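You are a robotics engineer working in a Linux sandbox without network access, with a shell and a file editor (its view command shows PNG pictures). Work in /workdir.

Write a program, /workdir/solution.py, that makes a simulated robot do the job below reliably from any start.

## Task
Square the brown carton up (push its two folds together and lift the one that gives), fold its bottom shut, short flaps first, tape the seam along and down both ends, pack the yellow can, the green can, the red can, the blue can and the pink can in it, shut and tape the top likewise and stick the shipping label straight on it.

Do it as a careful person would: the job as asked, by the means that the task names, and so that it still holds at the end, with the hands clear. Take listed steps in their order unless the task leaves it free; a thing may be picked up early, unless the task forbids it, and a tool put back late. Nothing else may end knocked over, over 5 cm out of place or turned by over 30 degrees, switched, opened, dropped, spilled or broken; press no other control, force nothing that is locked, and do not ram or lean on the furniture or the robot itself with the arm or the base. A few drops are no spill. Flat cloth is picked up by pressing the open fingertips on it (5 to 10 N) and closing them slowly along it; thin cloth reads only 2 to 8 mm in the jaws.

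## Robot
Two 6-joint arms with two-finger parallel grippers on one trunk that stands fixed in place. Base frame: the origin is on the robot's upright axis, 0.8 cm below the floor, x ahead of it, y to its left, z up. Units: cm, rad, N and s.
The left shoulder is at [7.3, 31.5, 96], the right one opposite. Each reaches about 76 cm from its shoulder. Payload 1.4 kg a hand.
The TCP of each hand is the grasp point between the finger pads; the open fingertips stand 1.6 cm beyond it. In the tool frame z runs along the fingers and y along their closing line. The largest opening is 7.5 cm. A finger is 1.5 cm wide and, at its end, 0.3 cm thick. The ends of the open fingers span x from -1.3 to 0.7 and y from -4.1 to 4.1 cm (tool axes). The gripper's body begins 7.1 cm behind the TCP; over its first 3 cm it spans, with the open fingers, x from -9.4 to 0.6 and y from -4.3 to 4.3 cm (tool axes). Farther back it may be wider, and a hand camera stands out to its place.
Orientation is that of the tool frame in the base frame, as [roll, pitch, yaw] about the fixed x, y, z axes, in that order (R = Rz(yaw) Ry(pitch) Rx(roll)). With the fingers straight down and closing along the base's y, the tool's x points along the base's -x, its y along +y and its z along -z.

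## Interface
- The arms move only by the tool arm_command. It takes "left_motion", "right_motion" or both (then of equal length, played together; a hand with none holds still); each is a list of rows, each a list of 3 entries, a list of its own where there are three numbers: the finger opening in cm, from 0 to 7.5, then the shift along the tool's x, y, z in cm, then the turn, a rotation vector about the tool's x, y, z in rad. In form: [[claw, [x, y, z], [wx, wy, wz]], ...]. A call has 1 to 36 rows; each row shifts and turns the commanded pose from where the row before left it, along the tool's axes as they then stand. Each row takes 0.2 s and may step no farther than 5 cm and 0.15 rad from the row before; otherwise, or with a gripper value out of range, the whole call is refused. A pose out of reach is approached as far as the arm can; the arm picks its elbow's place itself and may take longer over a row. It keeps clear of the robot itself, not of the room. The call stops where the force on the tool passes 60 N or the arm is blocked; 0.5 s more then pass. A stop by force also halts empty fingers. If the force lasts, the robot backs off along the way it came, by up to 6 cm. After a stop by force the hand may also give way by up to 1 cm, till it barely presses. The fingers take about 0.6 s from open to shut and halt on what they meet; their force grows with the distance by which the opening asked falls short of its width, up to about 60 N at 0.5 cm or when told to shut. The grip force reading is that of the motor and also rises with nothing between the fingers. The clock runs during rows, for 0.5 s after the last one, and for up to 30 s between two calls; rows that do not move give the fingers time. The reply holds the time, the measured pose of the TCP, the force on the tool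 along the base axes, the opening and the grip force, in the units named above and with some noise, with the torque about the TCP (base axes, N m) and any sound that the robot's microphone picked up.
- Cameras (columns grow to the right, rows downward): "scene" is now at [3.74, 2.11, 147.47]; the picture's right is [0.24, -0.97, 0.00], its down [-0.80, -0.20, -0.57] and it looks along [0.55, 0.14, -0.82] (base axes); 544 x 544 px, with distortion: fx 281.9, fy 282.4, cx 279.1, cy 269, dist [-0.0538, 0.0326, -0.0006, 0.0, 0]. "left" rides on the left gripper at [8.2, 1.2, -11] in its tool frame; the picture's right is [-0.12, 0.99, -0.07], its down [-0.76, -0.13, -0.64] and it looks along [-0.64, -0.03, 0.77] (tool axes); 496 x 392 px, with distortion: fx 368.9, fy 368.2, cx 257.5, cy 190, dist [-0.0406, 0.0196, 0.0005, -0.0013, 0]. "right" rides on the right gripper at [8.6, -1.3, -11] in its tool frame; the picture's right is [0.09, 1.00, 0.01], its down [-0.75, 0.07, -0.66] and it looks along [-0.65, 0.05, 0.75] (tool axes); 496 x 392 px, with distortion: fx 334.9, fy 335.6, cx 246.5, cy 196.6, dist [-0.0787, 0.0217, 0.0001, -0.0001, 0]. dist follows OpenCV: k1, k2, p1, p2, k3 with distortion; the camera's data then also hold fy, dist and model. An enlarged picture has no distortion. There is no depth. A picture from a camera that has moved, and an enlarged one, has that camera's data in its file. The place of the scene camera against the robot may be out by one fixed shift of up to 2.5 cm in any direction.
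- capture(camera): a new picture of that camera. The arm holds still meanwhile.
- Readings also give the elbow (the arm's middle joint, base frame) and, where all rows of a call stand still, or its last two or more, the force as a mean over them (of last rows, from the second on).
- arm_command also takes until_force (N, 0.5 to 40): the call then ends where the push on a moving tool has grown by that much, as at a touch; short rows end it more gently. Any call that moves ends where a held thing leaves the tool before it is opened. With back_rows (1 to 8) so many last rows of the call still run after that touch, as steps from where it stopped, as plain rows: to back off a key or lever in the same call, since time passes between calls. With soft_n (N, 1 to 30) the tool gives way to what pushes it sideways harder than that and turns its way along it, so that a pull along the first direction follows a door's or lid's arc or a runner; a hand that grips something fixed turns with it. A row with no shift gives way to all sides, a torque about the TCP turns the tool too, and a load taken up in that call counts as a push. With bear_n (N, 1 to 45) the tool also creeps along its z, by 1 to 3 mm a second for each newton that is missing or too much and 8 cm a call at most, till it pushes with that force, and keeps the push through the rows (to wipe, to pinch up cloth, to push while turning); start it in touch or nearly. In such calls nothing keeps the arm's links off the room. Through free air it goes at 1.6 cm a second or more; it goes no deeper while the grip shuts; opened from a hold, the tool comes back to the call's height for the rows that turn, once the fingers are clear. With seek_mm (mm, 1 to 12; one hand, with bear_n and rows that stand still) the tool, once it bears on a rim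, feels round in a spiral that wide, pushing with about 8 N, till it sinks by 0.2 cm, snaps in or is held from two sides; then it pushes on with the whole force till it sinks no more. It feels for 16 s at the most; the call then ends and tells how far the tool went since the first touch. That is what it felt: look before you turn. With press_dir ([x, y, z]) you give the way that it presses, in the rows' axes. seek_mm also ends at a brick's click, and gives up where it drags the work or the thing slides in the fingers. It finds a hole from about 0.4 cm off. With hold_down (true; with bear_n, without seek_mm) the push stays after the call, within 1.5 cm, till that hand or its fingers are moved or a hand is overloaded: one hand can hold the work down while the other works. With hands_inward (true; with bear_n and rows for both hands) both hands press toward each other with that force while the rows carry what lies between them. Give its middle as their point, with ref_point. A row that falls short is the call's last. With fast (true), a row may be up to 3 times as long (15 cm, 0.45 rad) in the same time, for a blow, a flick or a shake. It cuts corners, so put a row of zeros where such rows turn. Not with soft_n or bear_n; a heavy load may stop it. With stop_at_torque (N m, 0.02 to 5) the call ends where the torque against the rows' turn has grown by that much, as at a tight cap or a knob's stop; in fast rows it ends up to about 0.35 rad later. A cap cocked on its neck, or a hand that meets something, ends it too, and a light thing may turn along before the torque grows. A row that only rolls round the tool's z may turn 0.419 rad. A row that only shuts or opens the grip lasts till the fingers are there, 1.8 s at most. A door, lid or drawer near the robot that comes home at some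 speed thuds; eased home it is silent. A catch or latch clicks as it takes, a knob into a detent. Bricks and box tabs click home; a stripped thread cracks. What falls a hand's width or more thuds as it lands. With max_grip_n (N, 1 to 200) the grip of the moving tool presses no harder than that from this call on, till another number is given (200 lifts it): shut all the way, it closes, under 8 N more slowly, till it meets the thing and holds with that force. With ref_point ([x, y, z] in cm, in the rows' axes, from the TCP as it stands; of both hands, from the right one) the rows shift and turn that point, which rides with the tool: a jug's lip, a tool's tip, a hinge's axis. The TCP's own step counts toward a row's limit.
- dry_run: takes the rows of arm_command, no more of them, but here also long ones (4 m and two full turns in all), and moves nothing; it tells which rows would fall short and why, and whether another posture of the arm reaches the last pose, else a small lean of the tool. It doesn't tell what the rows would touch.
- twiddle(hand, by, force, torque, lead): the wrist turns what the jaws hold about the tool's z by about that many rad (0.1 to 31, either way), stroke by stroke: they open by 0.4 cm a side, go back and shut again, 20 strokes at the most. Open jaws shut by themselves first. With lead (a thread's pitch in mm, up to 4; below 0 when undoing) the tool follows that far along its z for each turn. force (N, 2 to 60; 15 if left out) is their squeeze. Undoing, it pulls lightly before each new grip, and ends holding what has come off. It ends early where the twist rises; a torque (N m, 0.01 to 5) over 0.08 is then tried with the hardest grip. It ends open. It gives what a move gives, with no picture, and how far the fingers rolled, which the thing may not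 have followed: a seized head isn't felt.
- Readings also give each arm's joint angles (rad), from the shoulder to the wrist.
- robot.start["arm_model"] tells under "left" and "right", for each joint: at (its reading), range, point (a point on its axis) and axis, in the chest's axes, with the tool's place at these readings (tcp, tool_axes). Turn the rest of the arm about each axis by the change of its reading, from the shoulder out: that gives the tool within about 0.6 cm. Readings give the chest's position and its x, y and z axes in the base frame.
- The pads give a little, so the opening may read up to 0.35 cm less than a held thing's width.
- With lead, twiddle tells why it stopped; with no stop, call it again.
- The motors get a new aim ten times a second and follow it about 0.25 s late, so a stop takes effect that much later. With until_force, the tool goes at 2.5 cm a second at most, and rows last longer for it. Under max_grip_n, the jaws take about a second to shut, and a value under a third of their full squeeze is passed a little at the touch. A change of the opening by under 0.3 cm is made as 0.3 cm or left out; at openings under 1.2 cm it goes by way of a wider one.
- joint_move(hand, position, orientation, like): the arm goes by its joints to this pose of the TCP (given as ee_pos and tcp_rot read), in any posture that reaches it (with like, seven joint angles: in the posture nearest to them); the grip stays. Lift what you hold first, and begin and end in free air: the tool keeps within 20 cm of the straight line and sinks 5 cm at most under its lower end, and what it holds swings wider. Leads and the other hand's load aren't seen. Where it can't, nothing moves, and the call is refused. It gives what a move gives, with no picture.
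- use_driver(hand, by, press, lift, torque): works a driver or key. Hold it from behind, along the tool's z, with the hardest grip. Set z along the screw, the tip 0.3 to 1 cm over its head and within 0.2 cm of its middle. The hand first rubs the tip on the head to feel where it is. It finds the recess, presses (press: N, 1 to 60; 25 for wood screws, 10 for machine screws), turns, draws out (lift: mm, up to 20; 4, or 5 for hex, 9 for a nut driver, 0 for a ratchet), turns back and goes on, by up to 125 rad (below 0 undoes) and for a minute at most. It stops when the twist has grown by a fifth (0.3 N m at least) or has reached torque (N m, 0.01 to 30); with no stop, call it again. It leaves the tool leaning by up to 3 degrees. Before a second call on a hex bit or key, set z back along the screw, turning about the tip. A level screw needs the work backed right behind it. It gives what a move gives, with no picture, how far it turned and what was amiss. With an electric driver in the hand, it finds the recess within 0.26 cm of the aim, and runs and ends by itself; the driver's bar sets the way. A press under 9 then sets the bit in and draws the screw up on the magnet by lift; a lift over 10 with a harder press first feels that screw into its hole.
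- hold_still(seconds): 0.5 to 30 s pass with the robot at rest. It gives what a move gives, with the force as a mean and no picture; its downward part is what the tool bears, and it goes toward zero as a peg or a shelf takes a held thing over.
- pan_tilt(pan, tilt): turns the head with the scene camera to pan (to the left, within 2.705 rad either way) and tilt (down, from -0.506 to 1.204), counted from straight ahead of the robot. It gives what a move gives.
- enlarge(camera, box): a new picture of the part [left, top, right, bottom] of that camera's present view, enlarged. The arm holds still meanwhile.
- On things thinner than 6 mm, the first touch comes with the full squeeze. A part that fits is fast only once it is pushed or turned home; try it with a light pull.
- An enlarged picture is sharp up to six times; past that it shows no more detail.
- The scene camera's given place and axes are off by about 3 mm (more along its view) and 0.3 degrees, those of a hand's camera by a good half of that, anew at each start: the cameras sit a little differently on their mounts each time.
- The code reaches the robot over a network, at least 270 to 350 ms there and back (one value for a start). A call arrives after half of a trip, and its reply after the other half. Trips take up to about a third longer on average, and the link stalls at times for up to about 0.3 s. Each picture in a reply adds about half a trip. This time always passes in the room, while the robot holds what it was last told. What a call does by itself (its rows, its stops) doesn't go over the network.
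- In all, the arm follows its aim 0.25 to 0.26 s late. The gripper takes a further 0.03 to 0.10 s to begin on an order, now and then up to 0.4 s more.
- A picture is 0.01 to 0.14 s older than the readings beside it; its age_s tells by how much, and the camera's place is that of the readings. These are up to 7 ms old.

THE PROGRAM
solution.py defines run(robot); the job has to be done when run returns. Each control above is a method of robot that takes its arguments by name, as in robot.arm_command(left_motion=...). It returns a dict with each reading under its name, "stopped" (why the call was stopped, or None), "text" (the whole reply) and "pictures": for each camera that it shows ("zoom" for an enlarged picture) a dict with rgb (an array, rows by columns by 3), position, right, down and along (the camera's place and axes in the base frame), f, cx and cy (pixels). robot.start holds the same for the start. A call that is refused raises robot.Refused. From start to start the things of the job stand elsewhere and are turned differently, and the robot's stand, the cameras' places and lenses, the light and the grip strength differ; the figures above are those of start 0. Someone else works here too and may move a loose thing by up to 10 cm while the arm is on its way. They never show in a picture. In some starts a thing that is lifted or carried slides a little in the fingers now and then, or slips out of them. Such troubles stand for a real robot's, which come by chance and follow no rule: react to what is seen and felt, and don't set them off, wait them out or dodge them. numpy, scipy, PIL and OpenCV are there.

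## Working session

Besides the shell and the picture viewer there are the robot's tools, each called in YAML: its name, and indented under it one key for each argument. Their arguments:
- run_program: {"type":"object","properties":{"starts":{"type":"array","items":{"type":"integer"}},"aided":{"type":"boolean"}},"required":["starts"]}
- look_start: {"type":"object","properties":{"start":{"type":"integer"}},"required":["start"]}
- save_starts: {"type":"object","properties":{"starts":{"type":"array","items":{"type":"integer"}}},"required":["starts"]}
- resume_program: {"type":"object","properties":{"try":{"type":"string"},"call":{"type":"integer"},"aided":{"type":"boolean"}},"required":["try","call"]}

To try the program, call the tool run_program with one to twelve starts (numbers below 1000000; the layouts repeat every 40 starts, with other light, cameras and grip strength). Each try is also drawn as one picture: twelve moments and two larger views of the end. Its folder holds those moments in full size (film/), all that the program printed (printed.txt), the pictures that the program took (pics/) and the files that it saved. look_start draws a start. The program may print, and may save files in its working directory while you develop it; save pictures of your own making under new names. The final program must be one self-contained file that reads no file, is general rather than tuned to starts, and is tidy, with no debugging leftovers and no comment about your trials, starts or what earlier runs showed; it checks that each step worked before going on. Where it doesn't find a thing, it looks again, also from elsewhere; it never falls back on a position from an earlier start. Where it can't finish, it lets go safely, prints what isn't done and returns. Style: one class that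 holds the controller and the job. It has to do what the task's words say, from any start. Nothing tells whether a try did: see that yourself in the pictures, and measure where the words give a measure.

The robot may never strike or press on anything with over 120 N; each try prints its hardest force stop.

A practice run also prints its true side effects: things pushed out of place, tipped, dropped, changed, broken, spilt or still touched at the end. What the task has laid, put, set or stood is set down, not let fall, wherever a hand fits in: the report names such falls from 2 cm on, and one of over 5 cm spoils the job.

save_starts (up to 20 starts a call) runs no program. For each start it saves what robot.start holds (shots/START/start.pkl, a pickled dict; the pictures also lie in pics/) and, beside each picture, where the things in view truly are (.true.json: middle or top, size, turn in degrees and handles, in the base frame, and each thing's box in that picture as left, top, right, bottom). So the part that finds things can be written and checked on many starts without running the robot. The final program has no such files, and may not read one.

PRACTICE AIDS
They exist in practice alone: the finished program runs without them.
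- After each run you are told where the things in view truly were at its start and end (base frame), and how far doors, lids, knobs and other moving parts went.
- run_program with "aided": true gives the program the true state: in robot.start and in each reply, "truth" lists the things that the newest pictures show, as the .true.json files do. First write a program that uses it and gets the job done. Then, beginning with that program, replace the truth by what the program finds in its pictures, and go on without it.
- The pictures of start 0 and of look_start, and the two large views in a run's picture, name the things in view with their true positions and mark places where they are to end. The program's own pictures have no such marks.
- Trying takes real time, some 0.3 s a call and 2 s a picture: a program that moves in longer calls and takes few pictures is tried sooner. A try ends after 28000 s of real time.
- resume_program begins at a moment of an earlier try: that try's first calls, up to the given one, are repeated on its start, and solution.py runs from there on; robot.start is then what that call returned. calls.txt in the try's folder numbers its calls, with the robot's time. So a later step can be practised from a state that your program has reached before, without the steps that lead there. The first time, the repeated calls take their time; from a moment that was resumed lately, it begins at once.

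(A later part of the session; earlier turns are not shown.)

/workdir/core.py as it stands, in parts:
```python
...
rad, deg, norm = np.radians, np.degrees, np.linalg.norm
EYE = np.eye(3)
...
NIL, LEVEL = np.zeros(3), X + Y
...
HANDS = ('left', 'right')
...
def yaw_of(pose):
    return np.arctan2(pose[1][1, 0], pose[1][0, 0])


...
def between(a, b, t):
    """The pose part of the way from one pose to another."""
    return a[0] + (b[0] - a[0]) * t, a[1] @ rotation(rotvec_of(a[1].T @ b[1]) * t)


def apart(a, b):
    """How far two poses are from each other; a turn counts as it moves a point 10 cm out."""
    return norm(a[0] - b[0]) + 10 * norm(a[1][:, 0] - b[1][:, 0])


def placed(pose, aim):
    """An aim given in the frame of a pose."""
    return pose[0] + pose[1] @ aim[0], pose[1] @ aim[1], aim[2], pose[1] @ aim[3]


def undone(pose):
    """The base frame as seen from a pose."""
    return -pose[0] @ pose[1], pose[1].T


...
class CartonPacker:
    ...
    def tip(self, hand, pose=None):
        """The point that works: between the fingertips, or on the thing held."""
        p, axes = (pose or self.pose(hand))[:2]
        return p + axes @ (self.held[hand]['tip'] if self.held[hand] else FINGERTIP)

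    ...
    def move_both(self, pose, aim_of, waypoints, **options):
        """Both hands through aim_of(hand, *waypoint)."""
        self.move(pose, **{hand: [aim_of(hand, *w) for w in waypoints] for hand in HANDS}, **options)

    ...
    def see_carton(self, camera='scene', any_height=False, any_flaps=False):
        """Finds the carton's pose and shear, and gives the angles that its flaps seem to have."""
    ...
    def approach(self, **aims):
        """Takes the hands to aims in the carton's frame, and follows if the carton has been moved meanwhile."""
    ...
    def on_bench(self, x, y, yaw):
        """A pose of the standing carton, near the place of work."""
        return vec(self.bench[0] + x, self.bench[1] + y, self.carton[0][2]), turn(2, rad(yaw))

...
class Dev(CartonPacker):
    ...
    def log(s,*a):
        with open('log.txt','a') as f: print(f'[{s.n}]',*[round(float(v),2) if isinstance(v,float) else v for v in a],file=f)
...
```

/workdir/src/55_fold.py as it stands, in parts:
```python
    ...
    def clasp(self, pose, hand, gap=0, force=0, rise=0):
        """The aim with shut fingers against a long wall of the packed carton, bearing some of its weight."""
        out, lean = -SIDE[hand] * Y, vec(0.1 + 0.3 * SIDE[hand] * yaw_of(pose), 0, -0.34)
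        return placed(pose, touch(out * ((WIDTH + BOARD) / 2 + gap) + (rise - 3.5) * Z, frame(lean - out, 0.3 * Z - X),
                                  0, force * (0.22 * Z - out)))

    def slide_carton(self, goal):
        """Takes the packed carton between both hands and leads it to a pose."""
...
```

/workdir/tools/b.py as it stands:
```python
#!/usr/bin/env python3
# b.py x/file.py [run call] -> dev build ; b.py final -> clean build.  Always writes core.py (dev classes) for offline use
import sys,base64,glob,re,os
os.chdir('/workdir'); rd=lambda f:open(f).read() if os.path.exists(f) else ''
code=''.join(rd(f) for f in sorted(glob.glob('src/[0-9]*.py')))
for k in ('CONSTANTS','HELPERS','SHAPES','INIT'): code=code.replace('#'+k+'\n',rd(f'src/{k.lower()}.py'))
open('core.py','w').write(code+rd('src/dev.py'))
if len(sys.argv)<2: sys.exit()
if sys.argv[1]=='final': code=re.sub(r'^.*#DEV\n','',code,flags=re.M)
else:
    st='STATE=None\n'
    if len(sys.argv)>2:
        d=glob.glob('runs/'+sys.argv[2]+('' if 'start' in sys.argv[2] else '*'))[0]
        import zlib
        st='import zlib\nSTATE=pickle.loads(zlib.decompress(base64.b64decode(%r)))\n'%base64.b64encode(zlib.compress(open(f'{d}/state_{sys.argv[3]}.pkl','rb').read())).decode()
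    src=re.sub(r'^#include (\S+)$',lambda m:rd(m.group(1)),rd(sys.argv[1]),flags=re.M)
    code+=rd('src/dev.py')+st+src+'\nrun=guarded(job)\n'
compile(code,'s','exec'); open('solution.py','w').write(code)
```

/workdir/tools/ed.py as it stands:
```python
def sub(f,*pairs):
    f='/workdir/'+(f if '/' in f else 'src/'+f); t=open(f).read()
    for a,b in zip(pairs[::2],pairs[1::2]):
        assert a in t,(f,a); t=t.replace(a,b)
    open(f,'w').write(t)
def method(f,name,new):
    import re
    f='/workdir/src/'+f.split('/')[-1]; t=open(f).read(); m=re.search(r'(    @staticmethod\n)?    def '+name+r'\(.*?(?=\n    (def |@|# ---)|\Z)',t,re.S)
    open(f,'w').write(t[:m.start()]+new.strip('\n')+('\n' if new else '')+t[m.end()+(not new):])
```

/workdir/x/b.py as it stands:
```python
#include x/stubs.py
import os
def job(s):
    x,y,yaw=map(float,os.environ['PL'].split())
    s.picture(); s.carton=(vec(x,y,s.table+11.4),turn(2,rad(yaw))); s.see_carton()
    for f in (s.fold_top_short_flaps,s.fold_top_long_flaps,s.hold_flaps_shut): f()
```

```bash
cd /workdir && cat src/10_motion.py src/90_run.py src/constants.py
```

```text
    # ------------------------------------------------------------------ readings

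    def call(self, name, **arguments):
        reply = getattr(self.robot, name)(**arguments)
        self.reading.update(reply)
        self.sounds += ''.join(sound + ' ' for sound in re.findall(r'\b(rip|snap)\b', reply['text']))
        return reply

    def opening(self, hand):
        return self.reading[hand + '_opening']

    def read_pose(self, hand):
        return (vec(*self.reading[hand + '_ee_pos']),
                Rotation.from_euler('xyz', self.reading[hand + '_tcp_rot']).as_matrix())

    def joint_error(self, hand, q):
        """What the joints' readings lack: zero errors, sag and play."""
        neck, axes = links(ARMS[hand], q)[3]
        lever = jacobian(ARMS[hand], q, neck + axes @ vec(1, 0, 6))[2]
        return self.joint_offset[hand] - JOINT_SAG * lever - JOINT_PLAY * self.last_way[hand]

    def joints(self, hand):
        q = inverse(ARMS[hand], *self.read_pose(hand))[0]
        return q + self.joint_error(hand, q)

    def pose(self, hand):
        return forward(self.arm[hand], self.joints(hand))

    def tip(self, hand, pose=None):
        """The point that works: between the fingertips, or on the thing held."""
        p, axes = (pose or self.pose(hand))[:2]
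        return p + axes @ (self.held[hand]['tip'] if self.held[hand] else FINGERTIP)

    def lag(self, hand):
        """Where the working point is, seen from where it is meant to be."""
        return self.tip(hand) - self.tip(hand, self.aim[hand])

    # ------------------------------------------------------------------ motion

    def take_over(self, hand, opening, reset=False):
        """Goes on from where the hand is. The robot does so after a stop; else it has to be reset."""
        self.commanded[hand] = self.read_pose(hand)
        if reset:
            with suppress(self.robot.Refused):
                self.call('joint_move', hand=hand, position=self.reading[hand + '_ee_pos'],
                          orientation=self.reading[hand + '_tcp_rot'])
        self.posture[hand] = self.joints(hand)
        self.aim[hand] = (*self.pose(hand), float(np.clip(opening, 0, 7.5)), NIL)

    def within_reach(self, hand, aim):
        """The aim, leant a little about its working point if the arm would hardly reach it otherwise."""
        def leant(spin):
            return tip + rotation(spin) @ (aim[0] - tip), rotation(spin) @ aim[1], *aim[2:]

        tip, lean = self.tip(hand, aim), NIL
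        for _ in range(6):
            margin = self.margin(hand, leant(lean))
            if margin > 0.09:
                break
            slope = vec(*[self.margin(hand, leant(lean + 0.01 * axis)) - margin for axis in EYE]) / 0.01
            lean = lean + slope * (0.1 - margin) / (slope @ slope + 1e-6)
            lean = lean / max(norm(lean) / 0.4, 1)
        self.leant = max(getattr(self, 'leant', 0), deg(norm(lean)))  #DEV
        return leant(lean)

    def lead(self, hand, aim):
        """The pose to command so that the soft joints reach the aim against friction, load and force."""
        p, axes, _, force = self.within_reach(hand, aim)
        q = np.clip(inverse(self.arm[hand], p, axes)[0], JOINT_LOW, JOINT_HIGH)
        friction = vec(4.5, 0.39 * norm((p - axes @ WRIST_TO_TCP - ARMS[hand][1])[:2]), 10, 8, 7, 7) / 1000
        self.last_way[hand] = np.clip(self.last_way[hand] + 2 * (q - self.posture[hand]) / friction, -1, 1)
        self.posture[hand], self.aim[hand] = q, aim
        torque = force @ jacobian(self.arm[hand], q, self.tip(hand, aim))
        if self.held[hand]:
            torque += self.held[hand]['weight'] * jacobian(self.arm[hand], q, p + axes @ self.held[hand]['middle'])[2]
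        q = q - self.joint_error(hand, q) + friction * self.last_way[hand] + torque / JOINT_STIFFNESS
        q[2] = max(q[2], 0.3)
        return forward(ARMS[hand], np.clip(q, JOINT_LOW + 0.02, JOINT_HIGH - 0.02))

    def rows_for(self, aims):
        """Rows of arm_command that take the hands on to their next aims."""
        steps = {}
        for hand, aim in aims.items():
            p, axes = self.commanded[hand]
            self.commanded[hand] = new = self.lead(hand, aim)
            steps[hand] = (float(aim[2]), (new[0] - p) @ axes, rotvec_of(axes.T @ new[1]))
        n = 1 + int(max(max(norm(shift) / 4.9, norm(spin) / 0.148) for _, shift, spin in steps.values()))
        return [{hand: [opening, (shift @ rotation(spin * i / n) / n).tolist(), (spin / n).tolist()]
                 for hand, (opening, shift, spin) in steps.items()} for i in range(n)]

    def play(self, paths):
        """Runs lists of closely spaced aims, one list a hand."""
        aims = [dict(zip(paths, step)) for step in zip(*paths.values())]
        rows, done = [], 0
        while rows or done < len(aims):
            while done < len(aims) and len(rows) < 36:
                rows += [(done, row) for row in self.rows_for(aims[done])]
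                done += 1
            batch, rows = rows[:36], rows[36:]
            reply = self.call('arm_command', **{h + '_motion': [row[h] for _, row in batch] for h in paths})
            trouble = reply['stopped'] or ('out of reach' if 'out of reach' in reply['text'] else None)
            if trouble:
                loss = re.search(r'row (\d+) \((\w+) hand\): the held thing left', trouble)
                for hand in paths:
                    self.take_over(hand, batch[0][1][hand][0], not loss)
                if not loss:
                    raise RuntimeError(f'a move failed: {trouble}')
                if self.held[loss[2]]:
                    name, self.held[loss[2]] = self.held[loss[2]]['name'], None
                    raise RuntimeError(f'the {name} slipped out of the hand')
                rows, done = [], min(batch[min(int(loss[1]), len(batch)) - 1][0] + 1, len(aims) - 1)

    def move(self, pose=(NIL, EYE), step=1.5, spin=0.1, dwell=0, **ways):
        """Straight moves of left and right through an aim or a list of them, given in the frame of a pose.

        Step and spin are the most for a row; dwell is a number of rows at rest after the move.
        """
        ways = {hand: [self.aim[hand]] + [placed(pose, aim) for aim in (way if isinstance(way, list) else [way])]
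                for hand, way in ways.items()}
        paths = {hand: [] for hand in ways}
        for k in range(1, max(map(len, ways.values()))):
            legs = {hand: (way[min(k, len(way)) - 1], way[min(k, len(way) - 1)]) for hand, way in ways.items()}
            n = 1 + int(max(max(norm(b[0] - a[0]) / step, norm(rotvec_of(a[1].T @ b[1])) / spin,
                                norm(b[3] - a[3]) / 3) for a, b in legs.values()) - 1e-6)
            for hand, (a, b) in legs.items():
                paths[hand] += [(*between(a, b, t), b[2], a[3] + (b[3] - a[3]) * t) for t in np.arange(1, n + 1) / n]
        self.play({hand: path + path[-1:] * dwell for hand, path in paths.items()})

    def move_both(self, pose, aim_of, waypoints, **options):
        """Both hands through aim_of(hand, *waypoint)."""
        self.move(pose, **{hand: [aim_of(hand, *w) for w in waypoints] for hand in HANDS}, **options)

    def expect(self, trouble, *hands, within=2.2):
        """Fails if something has kept a hand from its aim."""
        self.log('expect', trouble, *[self.lag(hand).round(1) for hand in hands])  #DEV
        if any(norm(self.lag(hand)) > within for hand in hands):
            self.snap('trouble', self.carton[0])  #DEV
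            raise RuntimeError(trouble)

    def catch_up(self):
        """Leads both hands on along the table by as much as they trail, till they are where they were meant to be."""
        goals = {hand: self.tip(hand, self.aim[hand]) for hand in HANDS}
        for _ in range(3):
            short = {hand: (goals[hand] - self.tip(hand)) * LEVEL for hand in HANDS}
            self.log('short', *[v.round(1) for v in short.values()])  #DEV
            if max(map(norm, short.values())) < 0.8:
                break
            self.move(step=0.7, **{hand: changed(aim, short[hand], force=aim[3]) for hand, aim in self.aim.items()})

    def nudge(self, hand, shift, step=1.5):
        self.move(step=step, **{hand: changed(self.aim[hand], shift)})

    def grip(self, opening, *hands):
        self.move(dwell=2, **{hand: changed(self.aim[hand], opening=opening) for hand in hands})

    def margin(self, hand, *aims):
        """How far the joints stay from their limits in all of the aims."""
        return min(inverse(self.arm[hand], *aim[:2])[1] for aim in aims)

    def balls_at(self, hand, *aims):
        """Middles and radii of balls that cover the arm in all of the aims."""
        postures = np.array([inverse(self.arm[hand], *aim[:2])[0] for aim in aims])
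        points, radii = arm_balls(self.arm[hand], postures, hand_balls(aims[0][2]))
        return points.reshape(-1, 3), np.tile(radii, len(aims))

    def gaps(self, balls, *ignored):
        """The gap between some balls and each obstacle."""
        return {name: (box_gap(balls[0], box) - balls[1]).min()
                for name, box in [*self.obstacles.items(), *enumerate(TRUNK)] if name not in ignored}

    def clearance(self, hand, postures, opening):
        """Least gap from the arm and its load to the other arm, the trunk and the obstacles.

        The wrist also has to stay ahead of the shoulder, or the arm would swing round.
        """
        def balls(h, w):
            return np.vstack([hand_balls(w)] + ([self.held[h]['balls']] if self.held[h] else []))

        other, postures = OTHER[hand], np.atleast_2d(postures)
        (shoulder, upper), _, _, (neck, _), _ = links(self.arm[hand], postures)
        points, radii = arm_balls(self.arm[hand], postures, balls(hand, opening))
        others, their_radii = arm_balls(self.arm[other], self.posture[other][None], balls(other, self.aim[other][2]))
        gap = (norm(points[:, :, None] - others[0], axis=-1) - their_radii).min(-1) - 1
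        for box in TRUNK + list(self.obstacles.values()):
            gap = np.minimum(gap, box_gap(points, box))
        return np.minimum((gap - radii).min(1), np.cross(neck - shoulder, upper[:, :, 1])[:, 2] - 6)

    def route(self, hand, start, goal, opening):
        """Postures that lead from start to goal round the obstacles."""
        def distance(a, b):
            return norm((a - b) * JOINT_LEVER, axis=-1)

        def free(a, b):
            q = np.linspace(a, b, int(distance(a, b) / 2) + 2)
            needed = np.minimum(ends[0] + 0.15 * distance(q, start), ends[1] + 0.15 * distance(q, goal)) - 0.2
            return (self.clearance(hand, q, opening) > np.minimum(2.5, needed)).all()

        ends = self.clearance(hand, [start, goal], opening)
        if free(start, goal):
            return [start, goal]
        random = np.random.default_rng(int(self.reading['t']))
        trees, found = ([[start]], [[goal]]), []
        for i in range(2000):
            q = start + (goal - start) * random.uniform(-0.1, 1.1)
            q = q + random.normal(size=6) * random.uniform(2, 12 + i / 40) / JOINT_LEVER
            q = np.clip(q, JOINT_LOW + vec(0.1, 0.1, 0.5, 0.1, 0.1, 0.1), JOINT_HIGH - 0.1)
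            if self.clearance(hand, q, opening)[0] < 2.5:
                continue
            grown = []
            for tree in trees:
                for path in tree[:1] + sorted(tree[1:], key=lambda branch: distance(branch[-1], q))[:1]:
                    if free(path[-1], q):
                        tree.append(path + [q])
                        grown.append(tree[-1])
                        break
            if len(grown) == 2:
                found.append(np.array(grown[0] + grown[1][-2::-1]))
            if found and i > 80:
                return min(found, key=lambda way: distance(way[1:], way[:-1]).sum())
        raise RuntimeError(f'the {hand} arm finds no free way')

    def travel(self, hand, aim, pose=(NIL, EYE)):
        """Goes through free air to an aim; the fingers change their opening half way."""
        goal, margin = inverse(self.arm[hand], *self.within_reach(hand, placed(pose, aim))[:2])
        if margin < 0:
            raise RuntimeError(f'the {hand} arm does not reach')
        before = self.aim[hand][2]
        way = self.route(hand, self.posture[hand], goal, max(aim[2], before))
        poses = []
        for a, b in zip(way, way[1:]):
            p, axes = forward(self.arm[hand], np.linspace(a, b, 21))
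            spins = rotvec_of(axes[:-1].transpose(0, 2, 1) @ axes[1:])
            n = 1 + int(20 * max(norm(np.diff(p, axis=0), axis=1).max() / 4.3, norm(spins, axis=1).max() / 0.13))
            poses += zip(*forward(self.arm[hand], np.linspace(a, b, n + 1)[1:]))
        self.play({hand: [(*pose, before if i < len(poses) // 2 else aim[2], NIL) for i, pose in enumerate(poses)]})

    def park(self, *hands):
        for hand in hands:
            if norm(self.posture[hand] - PARKED) > 0.1:
                self.travel(hand, (*forward(self.arm[hand], PARKED), 0 if self.held[hand] else 7.5, NIL))

    # ------------------------------------------------------------------ the job

    def on_bench(self, x, y, yaw):
        """A pose of the standing carton, near the place of work."""
        return vec(self.bench[0] + x, self.bench[1] + y, self.carton[0][2]), turn(2, rad(yaw))

    def let_go(self):
        """Eases off, puts back what the hands carry, and takes them out of the way."""
        with suppress(RuntimeError):
            self.move(**{hand: (*self.pose(hand), self.aim[hand][2], NIL) for hand in HANDS})
        hands = sorted(HANDS, key=lambda hand: -self.tip(hand)[2])
        for hand in hands:
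            with suppress(RuntimeError):
                self.grip(0 if self.held[hand] else np.clip(self.opening(hand) + 1.5, 3, 7.5), hand)
                self.nudge(hand, np.clip(self.table + 29 - self.tip(hand)[2], 0, 12) * Z)
            self.take_over(hand, self.aim[hand][2], True)
        for hand in hands:
            name = self.held[hand]['name'] if self.held[hand] else ''
            if name == 'tape gun':
                self.put_gun_down(self.gun)
            elif name.endswith('can'):
                self.travel(hand, changed(self.held[hand]['from'], 11 * Z, 0))
                self.set_can_down(hand, name.split()[0], self.held[hand]['from'], 7.5)
                self.nudge(hand, 7 * Z)
            self.park(hand)

    def attempt(self, step, *arguments, tries=3):
        """Runs a step; where it fails, lets go, looks at everything again and begins the step anew."""
        for left in range(tries)[::-1]:
            try:
                self.save(step.__name__ + ' ' + ' '.join(a for a in arguments if isinstance(a, str)))  #DEV
                return step(*arguments)
            except RuntimeError as trouble:
                self.log('TROUBLE', trouble)  #DEV
                if not left:
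                    raise
                print(f'Trying again: {trouble}.')
            self.let_go()
            self.see_flaps()
            for colour in SLOTS:
                if colour not in self.packed and colour not in self.obstacles:
                    self.see_can(colour, None, any_lean=True)

    def lay_carton_open(self):
        if self.shear < 5:
            self.make_room()
        self.save('room')  #DEV
        self.open_carton()

    def square_up(self):
        self.attempt(self.lay_carton_open, tries=7)
        self.attempt(self.stand_carton_up)
        self.attempt(self.true_carton_up)

    def fold_bottom_long_flaps(self):
        self.turn_carton(self.on_bench(-0.5, -1, -16))
        self.fold_first_bottom_long_flap()
        self.fold_last_long_flap()

    def shut_bottom(self):
        self.attempt(self.fold_bottom_short_flaps)
        self.attempt(self.fold_bottom_long_flaps)

    def tape(self):
        self.take_gun()
        self.see_gun_in_hand()
        self.hold_flaps_shut()
        self.tape_seam()
        self.put_gun_down(self.gun if self.gun_aside else self.gun_home)

    def pack_cans(self):
        self.attempt(self.turn_carton, self.on_bench(*PACKING_PLACE))
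        for colour in SLOTS:
            self.attempt(self.pack_can, colour, tries=4)

    def shut_top(self):
        if self.flaps[2] < CREASED:
            self.slide_carton(self.on_bench(-2, 5.5, 7))
            self.splay_long_flaps()
            self.save('splayed')  #DEV
            self.fold_top_short_flaps()
            self.save('shorts')  #DEV
            self.fold_first_top_long_flap()
            self.save('long')  #DEV
        self.slide_carton(self.on_bench(0.5, 0, -16))
        self.fold_last_long_flap()

    def stick_label(self):
        self.attempt(self.lay_label)
        self.attempt(self.press_label, tries=2)

    def steps(self):
        def attempts(step):
            return lambda: self.attempt(step)

        return {'measuring the arms': self.calibrate, 'finding the things': self.survey,
                'squaring the carton up': self.square_up, 'folding its bottom shut': self.shut_bottom,
                'taping the bottom': attempts(self.tape), 'turning the carton over': attempts(self.turn_carton_over),
                'packing the cans': self.pack_cans, 'folding the top shut': attempts(self.shut_top),
                'taping the top': attempts(self.tape), 'putting the tape gun back': attempts(self.put_gun_back),
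                'sticking the label on': self.stick_label}

    def work(self):
        steps = self.steps()
        try:
            for name in list(steps):
                steps[name]()
                del steps[name]
            print('The carton is packed, taped and labelled.')
        except (RuntimeError, self.robot.Refused) as trouble:
            print(f'Stopped: {trouble}. Not done: {", ".join(steps)}.')
            self.log('FAILED |', trouble)  #DEV
            with suppress(RuntimeError, self.robot.Refused):
                self.let_go()


def run(robot):
    CartonPacker(robot).work()

# Looks, against the colour of the table: least and most hue, saturation and brightness
LOOKS = {'card': ((8, 0.24, -1), (46, 2, 9)), 'tape': ((16, 0.5, -1), (42, 2, 9)),
         'yellow': ((37, 0.33, -1), (72, 2, 9)), 'green': ((90, 0.16, -1), (170, 2, 9)),
         'red': ((-14, 0.35, -1), (21, 2, 9)), 'blue': ((195, 0.2, -1), (255, 2, 9)),
         'pink': ((-65, 0.13, -1), (0, 0.6, 9)), 'black': ((-99, -1, -1), (999, 2, 0.7)),
         'white': ((-99, -1, 0.7), (999, 0.25, 9)), 'any': ((-99, -1, -1), (999, 2, 9))}
USUAL_TABLE = 74

# The carton. Its frame has x along the seam and lies in the middle of the upper rim; while the carton is
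# flat or on its side, it lies on the table under the middle of the lower long wall.
LENGTH, WIDTH, HEIGHT, FLAP, BOARD = 21.2, 15.2, 11.1, 7.5, 0.37
LEVER = 5.7  # from a flap's hinge to the finger that folds it
CREASED = 30  # the least angle at which a flap rests that has been folded
SPRINGING = (75, 60, 45, 30)  # the angles by which a finger follows a flap back up

# The cans. A can's frame lies in its top, with z along its axis.
# Their places in the carton: x and y, and the heading, tilt and lean that keep the hand off the flaps
SLOTS = {'yellow': (6.8, -3.6, 180, 44, 11), 'green': (-0.2, -3.6, 180, -3, 11), 'red': (-7, -3.6, 180, -3, 11),
         'blue': (3.9, 3.9, 90, 3, 0), 'pink': (-3.9, 3.9, 90, 3, 0)}
PACKING_PLACE = -3, 9, -18  # the carton's x, y and yaw against the place of work
CAN_TILTS = (0, 15, 30, 45, 55, 63, 90, 110, 125, 135, -45, -55, -63, -90)  # of the fingers against a can's axis
# Radius and depth, as shares of a can's, of the rings between its pale and its painted bands
CAN_RINGS = vec((1, 0.9), (1, 0.84), (1, 0.81), (1, 0.635), (1, 0.235), (1, 0.17), (0.85, 0.04), (0.85, 0))

# The tape gun. Its frame lies in its middle, with x along the handle toward the roll.
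GUN_ROLLER, GUN_ROLL, GUN_GRIP = vec(14.15, -5.05, 0), vec(3.4, 0.85, 0), vec(-6.2, -1.75, -0.7)
GUN_PARTS = {'gun handle': (vec(-9.05, -1.75, 0), vec(6.15, 1, 1.6)), 'gun roll': (GUN_ROLL, vec(5.1, 5.1, 2.9)),
             'gun nose': (vec(11.5, -3.5, 0), vec(3.8, 2.8, 2.9))}
GUN_BALLS = np.array([(-14, -1.75, 0, 1.6), (-11, -1.75, 0, 1.6), (13, -4, 0, 3), (9.5, -3, 0, 3)]
                     + [(3.4 + 3 * np.cos(a), 0.85 + 3 * np.sin(a), 0, 3) for a in np.arange(6) * np.pi / 3])
# What is heard of a whole strip, with the carton's edges marked: tape rips off the roll, and snaps where it ends
WHOLE_STRIP = r'rip rip edge (rip ){6,}edge rip .*snap'

# The shipping label. Its frame lies in its middle, with x from the free end toward the feeder.
LABEL, FEEDER, FEEDER_MIDDLE = vec(11.4, 7.6, 0), vec(10.8, 11.8, 7.5), vec(2.95, 0, -3.75)
```

```bash
cd /workdir && ls runs | tail -25; grep -n -E "short|TROUBLE|CHECKPOINT|plan|carton" runs/114_start301/log.txt | cut -c1-170 | sed -n '/shut_top/,$p' | head -70
```

```text
107_start281
108_start259
109_start254
110_start257
111_start258
112_start258
113_start296
113_start301
113_start302
113_start303
113_start304
113_start305
113_start306
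113_start309
113_start310
113_start311
113_start313
113_start315
114_start296
114_start301
114_start311
114_start316
114_start317
114_start318
114_start319
180:[396] CHECKPOINT shut_top  t 803.6
181:[400] see carton [ 37.8   8.6  85.8 -18.   90.    0.    0.    0.    0. ] 0.95 T 
182:[402] short [-2.4 -1.1 -0. ] [ 3.8 -1.4 -0. ]
183:[403] short [ 1.8  1.  -0. ] [-1.3  0.6 -0. ]
184:[404] short [ 2.1  1.  -0. ] [-1.3  0.7 -0. ]
185:[407] see carton [41.1  5.6 85.8  0.  90.   0.   0.   0.   0. ] 0.93 T 
186:[407] TROUBLE the carton does not follow the hands
187:[416] SEARCH carton
188:[418] see carton [  42.8    5.6   85.8    0.    92.  -210.    12.     0.     2. ] 0.95 T 
190:[419] see carton [41.5  5.7 85.8  1.  90.  -5.   3.   0.   2. ] 0.96 T 
192:[420] see carton [41.5  5.6 85.8  0.  91.  -5.   3.   0.   2. ] 0.97 T 
193:[420] CHECKPOINT shut_top  t 852.8
194:[423] see carton [41.5  5.6 85.8  0.  92.  -5.   3.   0.   2. ] 0.97 T lw87
195:[425] short [-1.4 -0.1 -0. ] [-0.9 -0.2 -0. ]
196:[426] short [ 0.7 -0.1 -0. ] [ 0.3 -0.2 -0. ]
197:[428] see carton [41.1  5.8 85.8  1.  92.  -5.   3.   0.   2. ] 0.96 T 
198:[428] TROUBLE the carton does not follow the hands
199:[437] SEARCH carton
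200:[439] see carton [  42.5    5.8   85.8    1.    92.  -215.    13.     0.     2. ] 0.94 T 
202:[440] see carton [41.   5.7 85.8  1.  92.  -5.   3.   1.   2. ] 0.96 T 
204:[441] see carton [41.   5.6 85.8  1.  92.  -5.   3.   1.   2. ] 0.96 T 
205:[441] CHECKPOINT shut_top  t 894.9
206:[444] see carton [41.   5.6 85.8  1.  92.  -5.   3.   1.   2. ] 0.96 T 
207:[446] short [-0.4 -0.1 -0. ] [-0.3 -0.3 -0. ]
208:[448] see carton [41.   5.8 85.8  2.  92.  -5.   3.   1.   2. ] 0.97 T 
209:[452] see carton [41.   5.9 85.8  2.  92.  -5.   3.   1.   2. ] 0.87 T lw87
211:[459] CHECKPOINT splayed t 943.6
212:[462] see carton [40.9  5.9 85.8  3.  92.   0.   3.  -3.  -3. ] 0.64 T bt-1 ft-1 lw87
216:[467] expect a short flap does not fold [-0.3 -0.1 -0.2]
217:[469] see carton [ 40.7   5.5  85.8   3.   92.  101.    3.   -3.   -3. ] 0.7 T bt-1 ft-1 lt2 lw87 rt103
221:[474] expect a short flap does not fold [ 0.2  0.2 -0.3]
222:[476] see carton [ 40.4   5.5  85.8   2.   92.  101.   49.   -3.   -3. ] 0.43 T bt-1 ft-1 lt53 rt103
223:[477] expect the short flaps do not go down [-0.2  0.1 -0.7]
224:[479] see carton [ 40.4   6.   85.8   2.   91.  101.  101.   -3.   -3. ] 0.46 T bt-1 ft-1 lt102 lw87 rt103
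225:[479] CHECKPOINT shorts t 986.8
231:[489] see carton [40.8  5.6 85.8  2.  92.  90.  90.  51.  -3. ] 0.91 T bt-1 ft50 lt89 lw87 rt85
232:[489] CHECKPOINT long t 1010.1
233:[492] see carton [40.8  5.6 85.8  1.  92.  90.  90.  48.  -3. ] 0.94 T bt-1 ft50 lt89 rt85
234:[494] short [-1.  -0.4 -0. ] [ 0. -1. -0.]
235:[495] short [ 0.3  0.1 -0. ] [ 0.2 -0.1 -0. ]
236:[497] see carton [ 41.   -0.1  85.8 -12.   92.   90.   90.   48.   -3. ] 0.95 T bt-1 ft49 lt89 lw87 rt85
237:[501] see carton [ 41.   -0.1  85.8 -12.   92.   90.   90.   48.   -3. ] 0.94 T bt-1 ft49 lt89 lw87 rt85
243:[510] see carton [ 40.9   0.1  85.8 -13.   92.   90.   90.   50.   46. ] 0.96 T bt48 ft53 lt89 lw87 rt89
244:[510] CHECKPOINT tape  t 1068.9
247:[519] see carton [ 41.    0.1  85.8 -12.   93.   90.   90.   50.   47. ] 0.77 T bt48 ft53 lt89 rt89
249:[521] see carton [ 41.    0.1  85.8 -12.   93.   90.   90.   90.   90. ] 0.78 T bt90 ft90 lt90 rt90
275:[555] CHECKPOINT put_gun_back  t 1173.2
276:[555] CHECKPOINT lay_label  t 1173.2
278:[558] plan [42.    3.   85.79] 22.0 1 30
279:[561] see carton [ 40.9   0.1  85.8 -12.   93.   90.   90.   90.   90. ] 0.97 T bt90 ft90 lt90 lw87 rt90
280:[563] short [-2.1 -0.8 -0. ] [ 1.6 -0.2 -0. ]
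281:[564] short [ 0.4  0.2 -0. ] [-0.1 -0.2 -0. ]
282:[566] see carton [43.   3.1 85.8 13.  93.  90.  90.  90.  90. ] 0.97 T bt90 ft90 lt90 lw87 rt90
285:[576] see carton [43.   3.1 85.8 13.  93.  90.  90.  90.  90. ] 0.83 T bt90 ft90 lt90 lw87 rt90
286:[583] CHECKPOINT press_label  t 1249.6
288:[602] CHECKPOINT end t 1310.0
```

```bash
cd /workdir && cat src/helpers.py; cat tools/o.py | head -60; cat tools/fa.sh; cat x/full.py
```

```text
def plan_view(picture, middle, axes, half, density):
    """The picture laid on the plane of the first two axes; columns run along the first, rows along the second."""
    a, b = (np.arange(-round(h * density), round(h * density) + 1) / density for h in half)
    pixels = project(picture, middle + a[None, :, None] * axes[:, 0] + b[:, None, None] * axes[:, 1])
    return cv2.remap(picture['rgb'], pixels.astype(np.float32), None, cv2.INTER_LINEAR)


def opened(mask, size):
    """The mask without what is thinner than size."""
    disc = cv2.getStructuringElement(cv2.MORPH_ELLIPSE, (size, size))
    return cv2.morphologyEx(mask.astype(np.uint8), cv2.MORPH_OPEN, disc)


def blobs(mask):
    """The pixels of each connected part of a mask, the largest first."""
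    count, parts, stats, _ = cv2.connectedComponentsWithStats(mask.astype(np.uint8))
    return [np.argwhere(parts == i)[:, ::-1] for i in sorted(range(1, count), key=lambda i: -stats[i, 4])]


def yaw_of(pose):
    return np.arctan2(pose[1][1, 0], pose[1][0, 0])


def pose_of(numbers):
    return numbers[:3], turn(2, numbers[3])


def stands(pose):
    return pose[1][2, 2] > 0.5


def between(a, b, t):
    """The pose part of the way from one pose to another."""
    return a[0] + (b[0] - a[0]) * t, a[1] @ rotation(rotvec_of(a[1].T @ b[1]) * t)


def apart(a, b):
    """How far two poses are from each other; a turn counts as it moves a point 10 cm out."""
    return norm(a[0] - b[0]) + 10 * norm(a[1][:, 0] - b[1][:, 0])


def placed(pose, aim):
    """An aim given in the frame of a pose."""
    return pose[0] + pose[1] @ aim[0], pose[1] @ aim[1], aim[2], pose[1] @ aim[3]


def undone(pose):
    """The base frame as seen from a pose."""
    return -pose[0] @ pose[1], pose[1].T


def changed(aim, shift=NIL, opening=None, force=NIL):
    return aim[0] + shift, aim[1], aim[2] if opening is None else opening, force


def pressing(aim, force):
    return changed(aim, force=-force * Z)


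def touch(point, axes, opening=0, force=NIL):
    """The aim that has the middle of the fingertips at a point."""
    return point - axes @ FINGERTIP, axes, opening, force


def downward(heading, tilt):
    """Tool axes with the camera toward a heading, and the fingers down and tilted away from it."""
    return turn(2, heading) @ turn(1, rad(tilt)) @ frame(-Z, X)


def on_flap(out, ahead, angle, radius, force=0, opening=0, tilt=20, shift=NIL):
    """The aim (carton frame) with the outer finger's tip on the outer face of the flap on the side out.

    The hand tilts outward; along the hinge the fingers lean by ahead, with the camera behind them.
    They close once the flap has passed under the inner one.
    """
    opening *= angle + tilt < 120
    hinge = out * LENGTH / 2 - 0.3 * Z if out[0] else out * WIDTH / 2
    flap, hand = (rotation(np.cross(out, Z) * rad(a)) for a in (angle, -tilt))
    point = hinge + flap @ (radius * Z + 0.2 * out) - hand @ out * opening / 2 + shift
    return touch(point, frame(hand @ -Z + ahead, -ahead), opening, -force * flap @ out)
import sys,glob,os; sys.path.insert(0,'/workdir'); os.environ['OMP_NUM_THREADS']='1'
from core import *
def rundir(r=None): return sorted(glob.glob('/workdir/runs/*'),key=os.path.getmtime)[-1] if r is None else glob.glob('/workdir/runs/'+str(r).zfill(3)+('' if 'start' in str(r) else '_*'))[0]
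def loadf(f):
    c=pickle.load(open(f[:-4]+'.pkl','rb')); c['rgb']=cv2.imread(f)[...,::-1].copy(); t=os.path.dirname(f)+'/truth_'+os.path.basename(f)[1:-5]+'.json'
    c['truth']={a['name']:a for a in json.load(open(t))} if os.path.exists(t) else {}; return c
def loadp(run,n): return loadf(glob.glob(rundir(run)+'/p%03d?.jpg'%n)[0])
def shot_truth(k):
    return {t['name']:t for f in glob.glob(f'/workdir/shots/{k}/pics/*.true.json') for t in json.load(open(f))['things']}
def draw(im,c,P,col=(0,255,255),r=1):
    for u in project(c,np.array(P)).reshape(-1,2): cv2.circle(im,(int(u[0]*8),int(u[1]*8)),r*8,col,-1,cv2.LINE_AA,3)
def sheet(ims,cols,size=None,f='/tmp/m.jpg'):
    ims=[cv2.resize(i,size,interpolation=cv2.INTER_AREA) for i in ims] if size else list(ims); ims+=[ims[0]*0]*(-len(ims)%cols)
    cv2.imwrite(f,np.vstack([np.hstack(ims[i:i+cols]) for i in range(0,len(ims),cols)]))
def offline(c,f=None):
    "a Dev with the state of a saved picture"
    s=Dev.__new__(Dev); s.can_height=9; s.__dict__.update(c['state']); upgrade(s); s.joints=lambda h:c['q'][h]; s.opening=lambda h:c['w'][h]; s.overview=c; s.log=lambda *a:None
    c.setdefault('camera','scene' if c['rgb'].shape[0]==c['rgb'].shape[1] else min(HANDS,key=lambda h:norm(s.pose(h)[0]-c['position'])))
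    return s
def overlay(s,text=''):
    c,canvas,clear,_=s.last_match; im=np.clip(c['rgb'][...,::-1]*1.3,0,255).astype(np.uint8); k=cv2.resize(canvas,im.shape[1::-1],interpolation=0)
    im[cv2.resize(clear,im.shape[1::-1],interpolation=0)==0,0]=120
    im[:-1,:-1][(k[1:,:-1]!=k[:-1,:-1])|(k[:-1,1:]!=k[:-1,:-1])]=(0,255,0); cv2.putText(im,text,(5,30),0,1,(0,255,255),2); return im
def lognums(d,key): return [int(l[1:l.index(']')]) for l in open(d+'/log.txt') if key in l]
def cshape(s):
    def shape(x,eye):
        p,axes=pose_of(x)
        if s.stance!='lying': return carton_shape((p, axes), p[2] - s.table, x[4], x[5:], eye, 'red' not in s.obstacles)
        rim = turn(1, -rad(x[4])) @ X * WIDTH / 2 + vec(0, -HEIGHT / 2, BOARD / 2)
        return carton_shape((p + axes @ rim, axes @ turn(0, np.pi / 2)), HEIGHT + FLAP, x[4], x[5:], eye)
    return shape
#!/bin/bash
cd /workdir; tools/fakeall.sh "$@" | sed 's/,\? \?fold_first_top_long_flap:hands: -0.[0-9]*//' | grep -v "^[0-9]* {} \[\]\|^Trying\|^Stopped" | cut -c1-240 | head -16
def job(s):
    if 'FAKE' in globals(): s.calibrate=lambda:(s.park(*HANDS),setattr(s,'overview',s.picture()))
    s.work()
if 'FAKE' in globals(): exec(open('/workdir/x/fakestubs.py').read())
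```

```bash
cd /workdir && cat > tools/slides.py <<'EOF'
import glob,re,sys
import numpy as np
for d in sorted(sum([glob.glob(f'/workdir/runs/{r}_*') for r in sys.argv[1:]],[])):
    try: L=open(d+'/log.txt').read().split('\n')
    except: continue
    k=[i for i,l in enumerate(L) if 'CHECKPOINT shut_top' in l]
    if not k: continue
    L=L[k[0]:]; last=None; out=[]; n=0; pend=False
    for l in L:
        m=re.search(r'see carton \[([^\]]*)\]',l)
        if m:
            v=np.array(m[1].split(),float)[[0,1,3]]
            if pend: out.append('(%.1f %.1f %d)>(%.1f %.1f %d)n%d'%(*last,*v,n)); pend=False; n=0
            last=v
        elif '] short' in l: pend=True; n+=1
    print(d[-12:],*out)
EOF
python3 tools/slides.py 106 107 114 | cut -c1-200
```

```text
106_start240 (37.7 9.0 -18)>(39.2 5.5 11)n2 (39.3 5.4 11)>(41.8 0.0 -11)n1
106_start243 (37.9 9.0 -18)>(39.1 5.5 12)n2 (38.9 5.1 12)>(41.8 -0.2 -14)n1 (41.8 -0.1 -14)>(42.4 6.2 21)n1
106_start244 (37.7 7.8 -17)>(39.1 5.4 9)n2 (38.8 4.5 11)>(41.6 -0.4 -16)n2
106_start245 (37.9 8.7 -18)>(42.2 6.0 6)n3 (42.5 6.1 6)>(41.3 5.8 4)n1 (41.0 5.7 5)>(41.5 0.0 -14)n1
106_start246 (36.3 8.2 -18)>(38.6 5.5 6)n2 (38.8 5.3 6)>(41.2 -0.3 -12)n1
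106_start247 (40.6 8.9 -18)>(42.0 5.4 8)n2 (42.1 5.2 10)>(43.6 -0.2 -15)n1
106_start248 (37.8 9.2 -17)>(39.0 5.3 12)n2 (39.2 5.3 12)>(41.4 0.0 -15)n1
106_start249 (38.1 9.0 -17)>(39.1 5.7 13)n2 (39.1 5.5 14)>(42.0 -0.2 -12)n1
106_start250 (37.1 9.0 -17)>(39.6 5.6 9)n2 (39.6 5.4 10)>(41.5 -0.1 -12)n1 (41.5 0.2 -12)>(42.3 3.1 18)n3
106_start251 (37.0 9.2 -16)>(38.8 5.5 8)n1 (37.7 4.5 10)>(41.2 -0.2 -15)n2
106_start252 (38.0 9.0 -17)>(38.8 5.5 8)n2 (38.9 5.2 8)>(41.6 -0.1 -15)n1
107_start253 (38.2 8.5 -18)>(39.7 5.4 4)n2 (39.9 5.1 5)>(41.0 0.0 -16)n1
107_start255 (37.4 8.4 -17)>(41.5 5.7 4)n3 (41.7 5.7 6)>(42.0 0.1 -13)n1
107_start259 (37.8 8.8 -17)>(39.7 5.4 8)n2 (40.0 5.3 9)>(41.9 -0.4 -13)n1
107_start260 (37.7 8.7 -18)>(39.5 5.5 7)n2 (39.7 5.3 9)>(41.8 -0.4 -12)n2
107_start267 (38.4 8.7 -18)>(41.9 5.9 6)n3 (42.2 5.9 7)>(42.2 -0.1 -13)n2
107_start268 (39.4 9.0 -17)>(40.3 5.2 10)n2 (40.4 4.9 11)>(43.6 -0.4 -15)n2
107_start272 (37.9 8.6 -18)>(38.8 5.6 3)n2 (38.8 5.3 4)>(41.0 -0.0 -15)n2 (41.2 0.1 -15)>(42.7 3.0 10)n2
107_start274 (37.8 9.1 -17)>(38.8 5.6 9)n3 (38.9 5.5 9)>(41.5 -0.1 -10)n1 (41.6 -0.1 -11)>(42.2 3.0 19)n2
107_start281 (37.8 9.0 -18)>(40.6 6.0 5)n3 (40.9 6.0 6)>(41.9 -0.1 -15)n1
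114_start296 (39.9 8.7 -17)>(41.9 5.6 6)n3 (41.8 5.5 7)>(43.3 0.4 -15)n1
114_start301 (37.8 8.6 -18)>(41.1 5.6 0)n3 (41.5 5.6 0)>(41.1 5.8 1)n2 (41.0 5.6 1)>(41.0 5.8 2)n1 (40.8 5.6 1)>(41.0 -0.1 -12)n2 (40.9 0.1 -12)>(43.0 3.1 13)n2
114_start311 (38.0 8.6 -18)>(39.1 5.6 9)n2 (39.3 5.5 9)>(41.1 0.0 -13)n1
114_start317 (40.0 9.0 -18)>(41.2 5.4 11)n2 (41.3 5.1 11)>(44.0 -0.4 -15)n2
114_start318 (38.0 9.2 -18)>(39.5 5.7 9)n2 (38.9 5.7 10)>(41.4 -0.1 -10)n1
114_start319 (37.9 8.9 -18)>(39.6 5.5 6)n2 (39.8 5.3 7)>(41.2 -0.2 -12)n1 (41.2 0.0 -12)>(42.8 3.0 16)n3
```

```bash
cd /workdir && cat src/dev.py | cut -c1-220; sed -n '/def see_carton/,/def see_can/p' src/30_eyes.py | head -70
```

```text
import pickle, base64, json, traceback, time
np.set_printoptions(precision=2,suppress=True,linewidth=170)
def upgrade(s):
    for k,v in s.cans.items():
        if not isinstance(v,tuple):
            s.cans[k]=v,EYE
            s.can_height=v[2]-s.table if k not in getattr(s,'packed',[]) else v[2]-s.carton[0][2]+HEIGHT-2*BOARD
class Dev(CartonPacker):
    def __init__(s,robot,state=None):
        s.n=0; super().__init__(robot); s.__dict__.update(state or {}); upgrade(s)
        if state and 'gun_aside' not in state: s.gun_aside=bool(s.gun_home)
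        if state and 'overview' in state: s.overview['rgb']=cv2.imdecode(s.overview['rgb'],1)
    def log(s,*a):
        with open('log.txt','a') as f: print(f'[{s.n}]',*[round(float(v),2) if isinstance(v,float) else v for v in a],file=f)
    def push(self, hand):
        """The force that the working point exerts, from the give of the soft joints."""
        q, trust = self.joints(hand), 1 / vec(0.4, 1.2, 0.8, 0.1, 0.1, 0.1)
        torque = JOINT_STIFFNESS * (self.posture[hand] - q)
        lever = jacobian(self.arm[hand], q, self.tip(hand)) * trust
        return self.aim[hand][3] + np.linalg.lstsq(lever.T, torque * trust, rcond=None)[0]
    def dump(s,name,v): pickle.dump(v,open(name+'.pkl','wb'))
    def save(s,tag=''):
        s.dump(f'state_{s.n}',{k:v for k,v in s.__dict__.items() if k not in('robot','reading','misses','last_match')}|({'overview':s.overview|{'rgb':cv2.imencode('.jpg',s.overview['rgb'],[1,97])[1]}} if hasattr(s,'overv
    def call(s,name,**kw):
        s.n+=1; r=super().call(name,**kw)
        if getattr(s,'leant',0)>8: s.log('LEANT',s.leant)
        s.leant=0
        if r.get('stopped'): s.log('STOP',r['stopped'])
        for l in r['text'].split('\n'):
            if l and not l.startswith(('t:','left_','right_','chest','head','left joints','right joints','stopped','taken','stops so far')) and 'times; it has' not in l and set(l[7:].split(', '))!={'rip'}: s.log('TEXT',l
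        if r.get('truth') and r.get('pictures'): json.dump(r['truth'],open(f'truth_{s.n:03d}.json','w'))
        return r
    def play(s,paths):
        n=getattr(s,'trace',0); L=len(next(iter(paths.values())))
        if not n or not any(a[3].any() for p in paths.values() for a in p): return super().play(paths)
        text=''
        for i in range(0,L,n):
            text+=super().play({h:p[i:i+n] for h,p in paths.items()}); s.show('tr',list(paths)); s.snap('tr',s.carton[0],20)
        return text
    def lead(s,h,aim):
        m=inverse(s.arm[h],*s.within_reach(h,aim)[:2])
        if m[1]<0 and getattr(s,'warned',0)!=s.n: s.warned=s.n; s.log('UNREACHABLE',h,aim[0],*m)
        return super().lead(h,aim)
    def picture(s,camera='scene',at=None,half=None):
        c=super().picture(camera,at,half); k=camera[0] if at is None else 'z'
        cv2.imwrite(f'p{s.n:03d}{k}.jpg',c['rgb'][...,::-1],[1,97]); s.dump(f'p{s.n:03d}{k}',{a:b for a,b in c.items() if a!='rgb'}|{'q':{h:s.joints(h) for h in HANDS},'w':{h:s.opening(h) for h in HANDS},'state':{k:v for
        return c
    def show(s,tag='',hands=HANDS):
        s.log(tag,*[v for h in hands for v in ('|',h[0],s.tip(h).round(1),'lag',s.lag(h).round(1),'F',s.push(h).round(0),'w',s.opening(h))])
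    def seen(s,name,x,share):
        T=s.truth(); t=T.get({'carton':'brown carton','tape gun':'red tape gun','label on its feeder':'shipping label','label':'shipping label'}.get(name,name)); e=''
        if t and name!='carton': e='off %s'%np.r_[x[:2]-t['centre'][:2],x[6]-t['size'][2] if 'can' in name else x[2]-t['centre'][2],t['tilt'] if 'can' in name else (deg(x[3])-t['yaw']+45)%90-45].round(1)
        elif t: e='T '+' '.join(''.join(w[:1] for w in k.split()[2:4])+'%.0f'%v['now'] for k,v in sorted(T.items()) if abs(v.get('now',0))>0.9 and k[-9:] not in ('back wall','ight wall') and (s.stance!='upright' or 'bott
        s.log('see',name,np.r_[x[:3].round(1),round(deg(x[3])),x[4:].round(0 if name=='carton' else 2)],round(share,2),e)
    def truth(s): return {t['name']:t for t in s.reading.get('truth',[])}
    def tell(s,tag=''):
        T=s.truth(); b=T.get('brown carton'); i=T.get('brown carton inside')
        if T: s.log(tag,'TRUE',' '.join(''.join(w[:2] for w in k.split()[2:4])+'=%.0f'%t['now'] for k,t in sorted(T.items()) if abs(t.get('now',0))>0.9 and k[-9:] not in ('back wall','ight wall')),b and (b['centre'],b['y
    def snap(s,tag='',at=None,half=22):
        c=s.picture('scene',at,half); s.tell(tag); return c

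def guarded(job):
    def run(robot):
        s=Dev(robot,STATE)
        try: job(s)
        except Exception: s.log('FAILED',' | '.join(l.strip() for l in traceback.format_exc().split('\n')[3:] if l.strip(' ~^') and 'File' not in l)[-700:])
        s.save('end')
    return run
    def see_carton(self, camera='scene', any_height=False, any_flaps=False):
        """Finds the carton's pose and shear, and gives the angles that its flaps seem to have."""
        def shape(x, eye):
            p, axes = pose_of(x)
            if not lying:
                return carton_shape((p, axes), p[2] - self.table, x[4], x[5:].clip(-15, 100), eye, bool(self.packed))
            rim = turn(1, -rad(x[4])) @ X * WIDTH / 2 + vec(0, -HEIGHT / 2, BOARD / 2)
            return carton_shape((p + axes @ rim, axes @ turn(0, np.pi / 2)), HEIGHT + FLAP, x[4], x[5:], eye)

        lying, loose = self.stance == 'lying', self.stance != 'upright' and self.flaps.max() < 45
        slack = [0 if lying else 35 if any_flaps else 8 * (10 < angle < 80) for angle in self.flaps]
        steps = np.diag([1, 1, 0, 0.06, (5 if loose else 1) * (self.shear > 5), *slack])
        steps[2, :3] = 2 * any_height * unit(self.carton[0] + 7.5 * self.carton[1][:, 0] - self.overview['position'])
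        guess = np.r_[self.carton[0], yaw_of(self.carton), self.shear, self.flaps]
        most = 75 if self.shear < 5 else 45
        numbers = self.locate('carton', 'card', shape, turned(guess, range(-most, most + 1, 15)), steps, camera)
        self.carton, self.shear = pose_of(numbers), max(numbers[4], 2)
        self.obstacles['carton'] = box_round(shape(np.r_[numbers[:5], self.flaps], NIL), self.carton[1])
        return numbers[5:].clip(-15, 100)

    def see_flaps(self):
        self.flaps = self.see_carton(None, any_flaps=True)
        self.see_carton()

    def see_can(self, colour, camera, any_size=False, any_lean=False):
```

```bash
cd /workdir; for r in 106_start240 106_start245 106_start249 107_start272 107_start274 114_start296; do echo $r; sed -n '/CHECKPOINT shut_top/,$p' runs/$r/log.txt | grep -E "\] short" | cut -c1-70 | tr '\n' ' ' | sed 's/ -\?0\. *\]/]/g; s/short//g'; echo; done
```

```text
106_start240
[397]  [-0.9 -0.3] [ 1.7 -0.4] [398]  [ 0.4  0.3] [-0.4 -0.1] [447]  [ 0.6 -0.1] [-0.7 -0.1] 
106_start245
[391]  [-1.2 -0.2] [ 1.8 -0.1] [392]  [ 1.3  0.7] [-1.5  0.1] [393]  [ 1.3  0.6] [-1.5  0.1] [414]  [-0.4 -0.2] [-0.6  0. ] [463]  [-0.1 -0.2] [ 0.3 -0.3] 
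106_start249
[508]  [-0.9 -0.2] [ 1.4 -0.4] [509]  [ 0.4  0.3] [-0.5 -0.2] [559]  [ 0.5 -0. ] [-0.5 -0.2] 
107_start272
[465]  [-1.  -0.2] [ 2.  -0.5] [466]  [-0.4  0.1] [ 0.4 -0.3] [515]  [ 0.   0.2] [ 0.7 -0.4] [516]  [ 0.1  0.3] [ 0.5 -0.3] [583]  [-2.1 -0.5] [ 1.2  0. ] [584]  [ 0.2 -0. ] [ 0. -0.] 
107_start274
[417]  [-0.8 -0.3] [ 1.4 -0.3] [418]  [ 0.7  0.5] [-0.8 -0.1] [419]  [ 0.7  0.5] [-0.7  0. ] [468]  [ 0.6 -0.1] [-0.6  0. ] [535]  [-0.9 -0.2] [ 0.4 -0. ] [536]  [ 0.2  0.2] [-0.  -0.2] 
114_start296
[455]  [-1.1 -0.6] [ 2.5 -0.6] [456]  [ 0.8  0.6] [-1.1  0.1] [457]  [ 1.2  0.7] [-1.2  0.3] [507]  [-0.4 -0.2] [ 0.1 -0.6] 
```

```bash
cd /workdir && python3 - <<'EOF'
import sys; sys.path.insert(0,'tools')
from ed import *
method('src/55_fold.py','slide_carton','''    def slide_carton(self, goal):
        """Takes the packed carton between both hands and leads it to a pose, and on by what it is seen to trail."""
        def move(pose, *waypoints):
            self.move_both((NIL, EYE), partial(self.clasp, pose), waypoints, step=1)

        if apart(self.carton, goal) < 2:
            return
        self.approach(**{hand: lambda hand=hand: placed(undone(self.carton), self.clasp(self.carton, hand, 3, 0, 3))
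                         for hand in HANDS})
        move(self.carton, (1.7,), (0,), (0, 12))
        led, ahead = self.carton, goal
        for _ in range(4):
            self.move(step=1, **{hand: [self.clasp(between(led, ahead, t), hand, 0, 12) for t in (0.3, 0.6, 1)]
                                 for hand in HANDS})
            self.carton, led = between(self.carton, goal, 0.7), ahead
            self.log('led', led[0], deg(yaw_of(led)), *[((self.tip(h) - led[0]) @ led[1]).round(1) for h in HANDS])  #DEV
            self.see_carton()
            self.log('tips', *[((self.tip(h) - self.carton[0]) @ self.carton[1]).round(1) for h in HANDS])  #DEV
            if apart(self.carton, goal) < 1.2:
                break
            ahead = between(led, (led[0] + goal[0] - self.carton[0], led[1] @ self.carton[1].T @ goal[1]), 0.8)
        move(self.carton, (0, 12), (0,), (1,), (2.5, 0, 4))
        self.see_carton()
        if apart(self.carton, goal) > 4:
            raise RuntimeError('the carton does not follow the hands')
''')
EOF
cat > x/sl.py <<'EOF'
def job(s):
    s.slide_carton(s.on_bench(-2, 5.5, 7))
    s.log('---')
    s.slide_carton(s.on_bench(0.5, 0, -16))
    s.log('---')
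    s.slide_carton(s.on_bench(1, 3, 22))
EOF
python3 tools/b.py x/sl.py 114_start301 396
```

```text
(no output)
```

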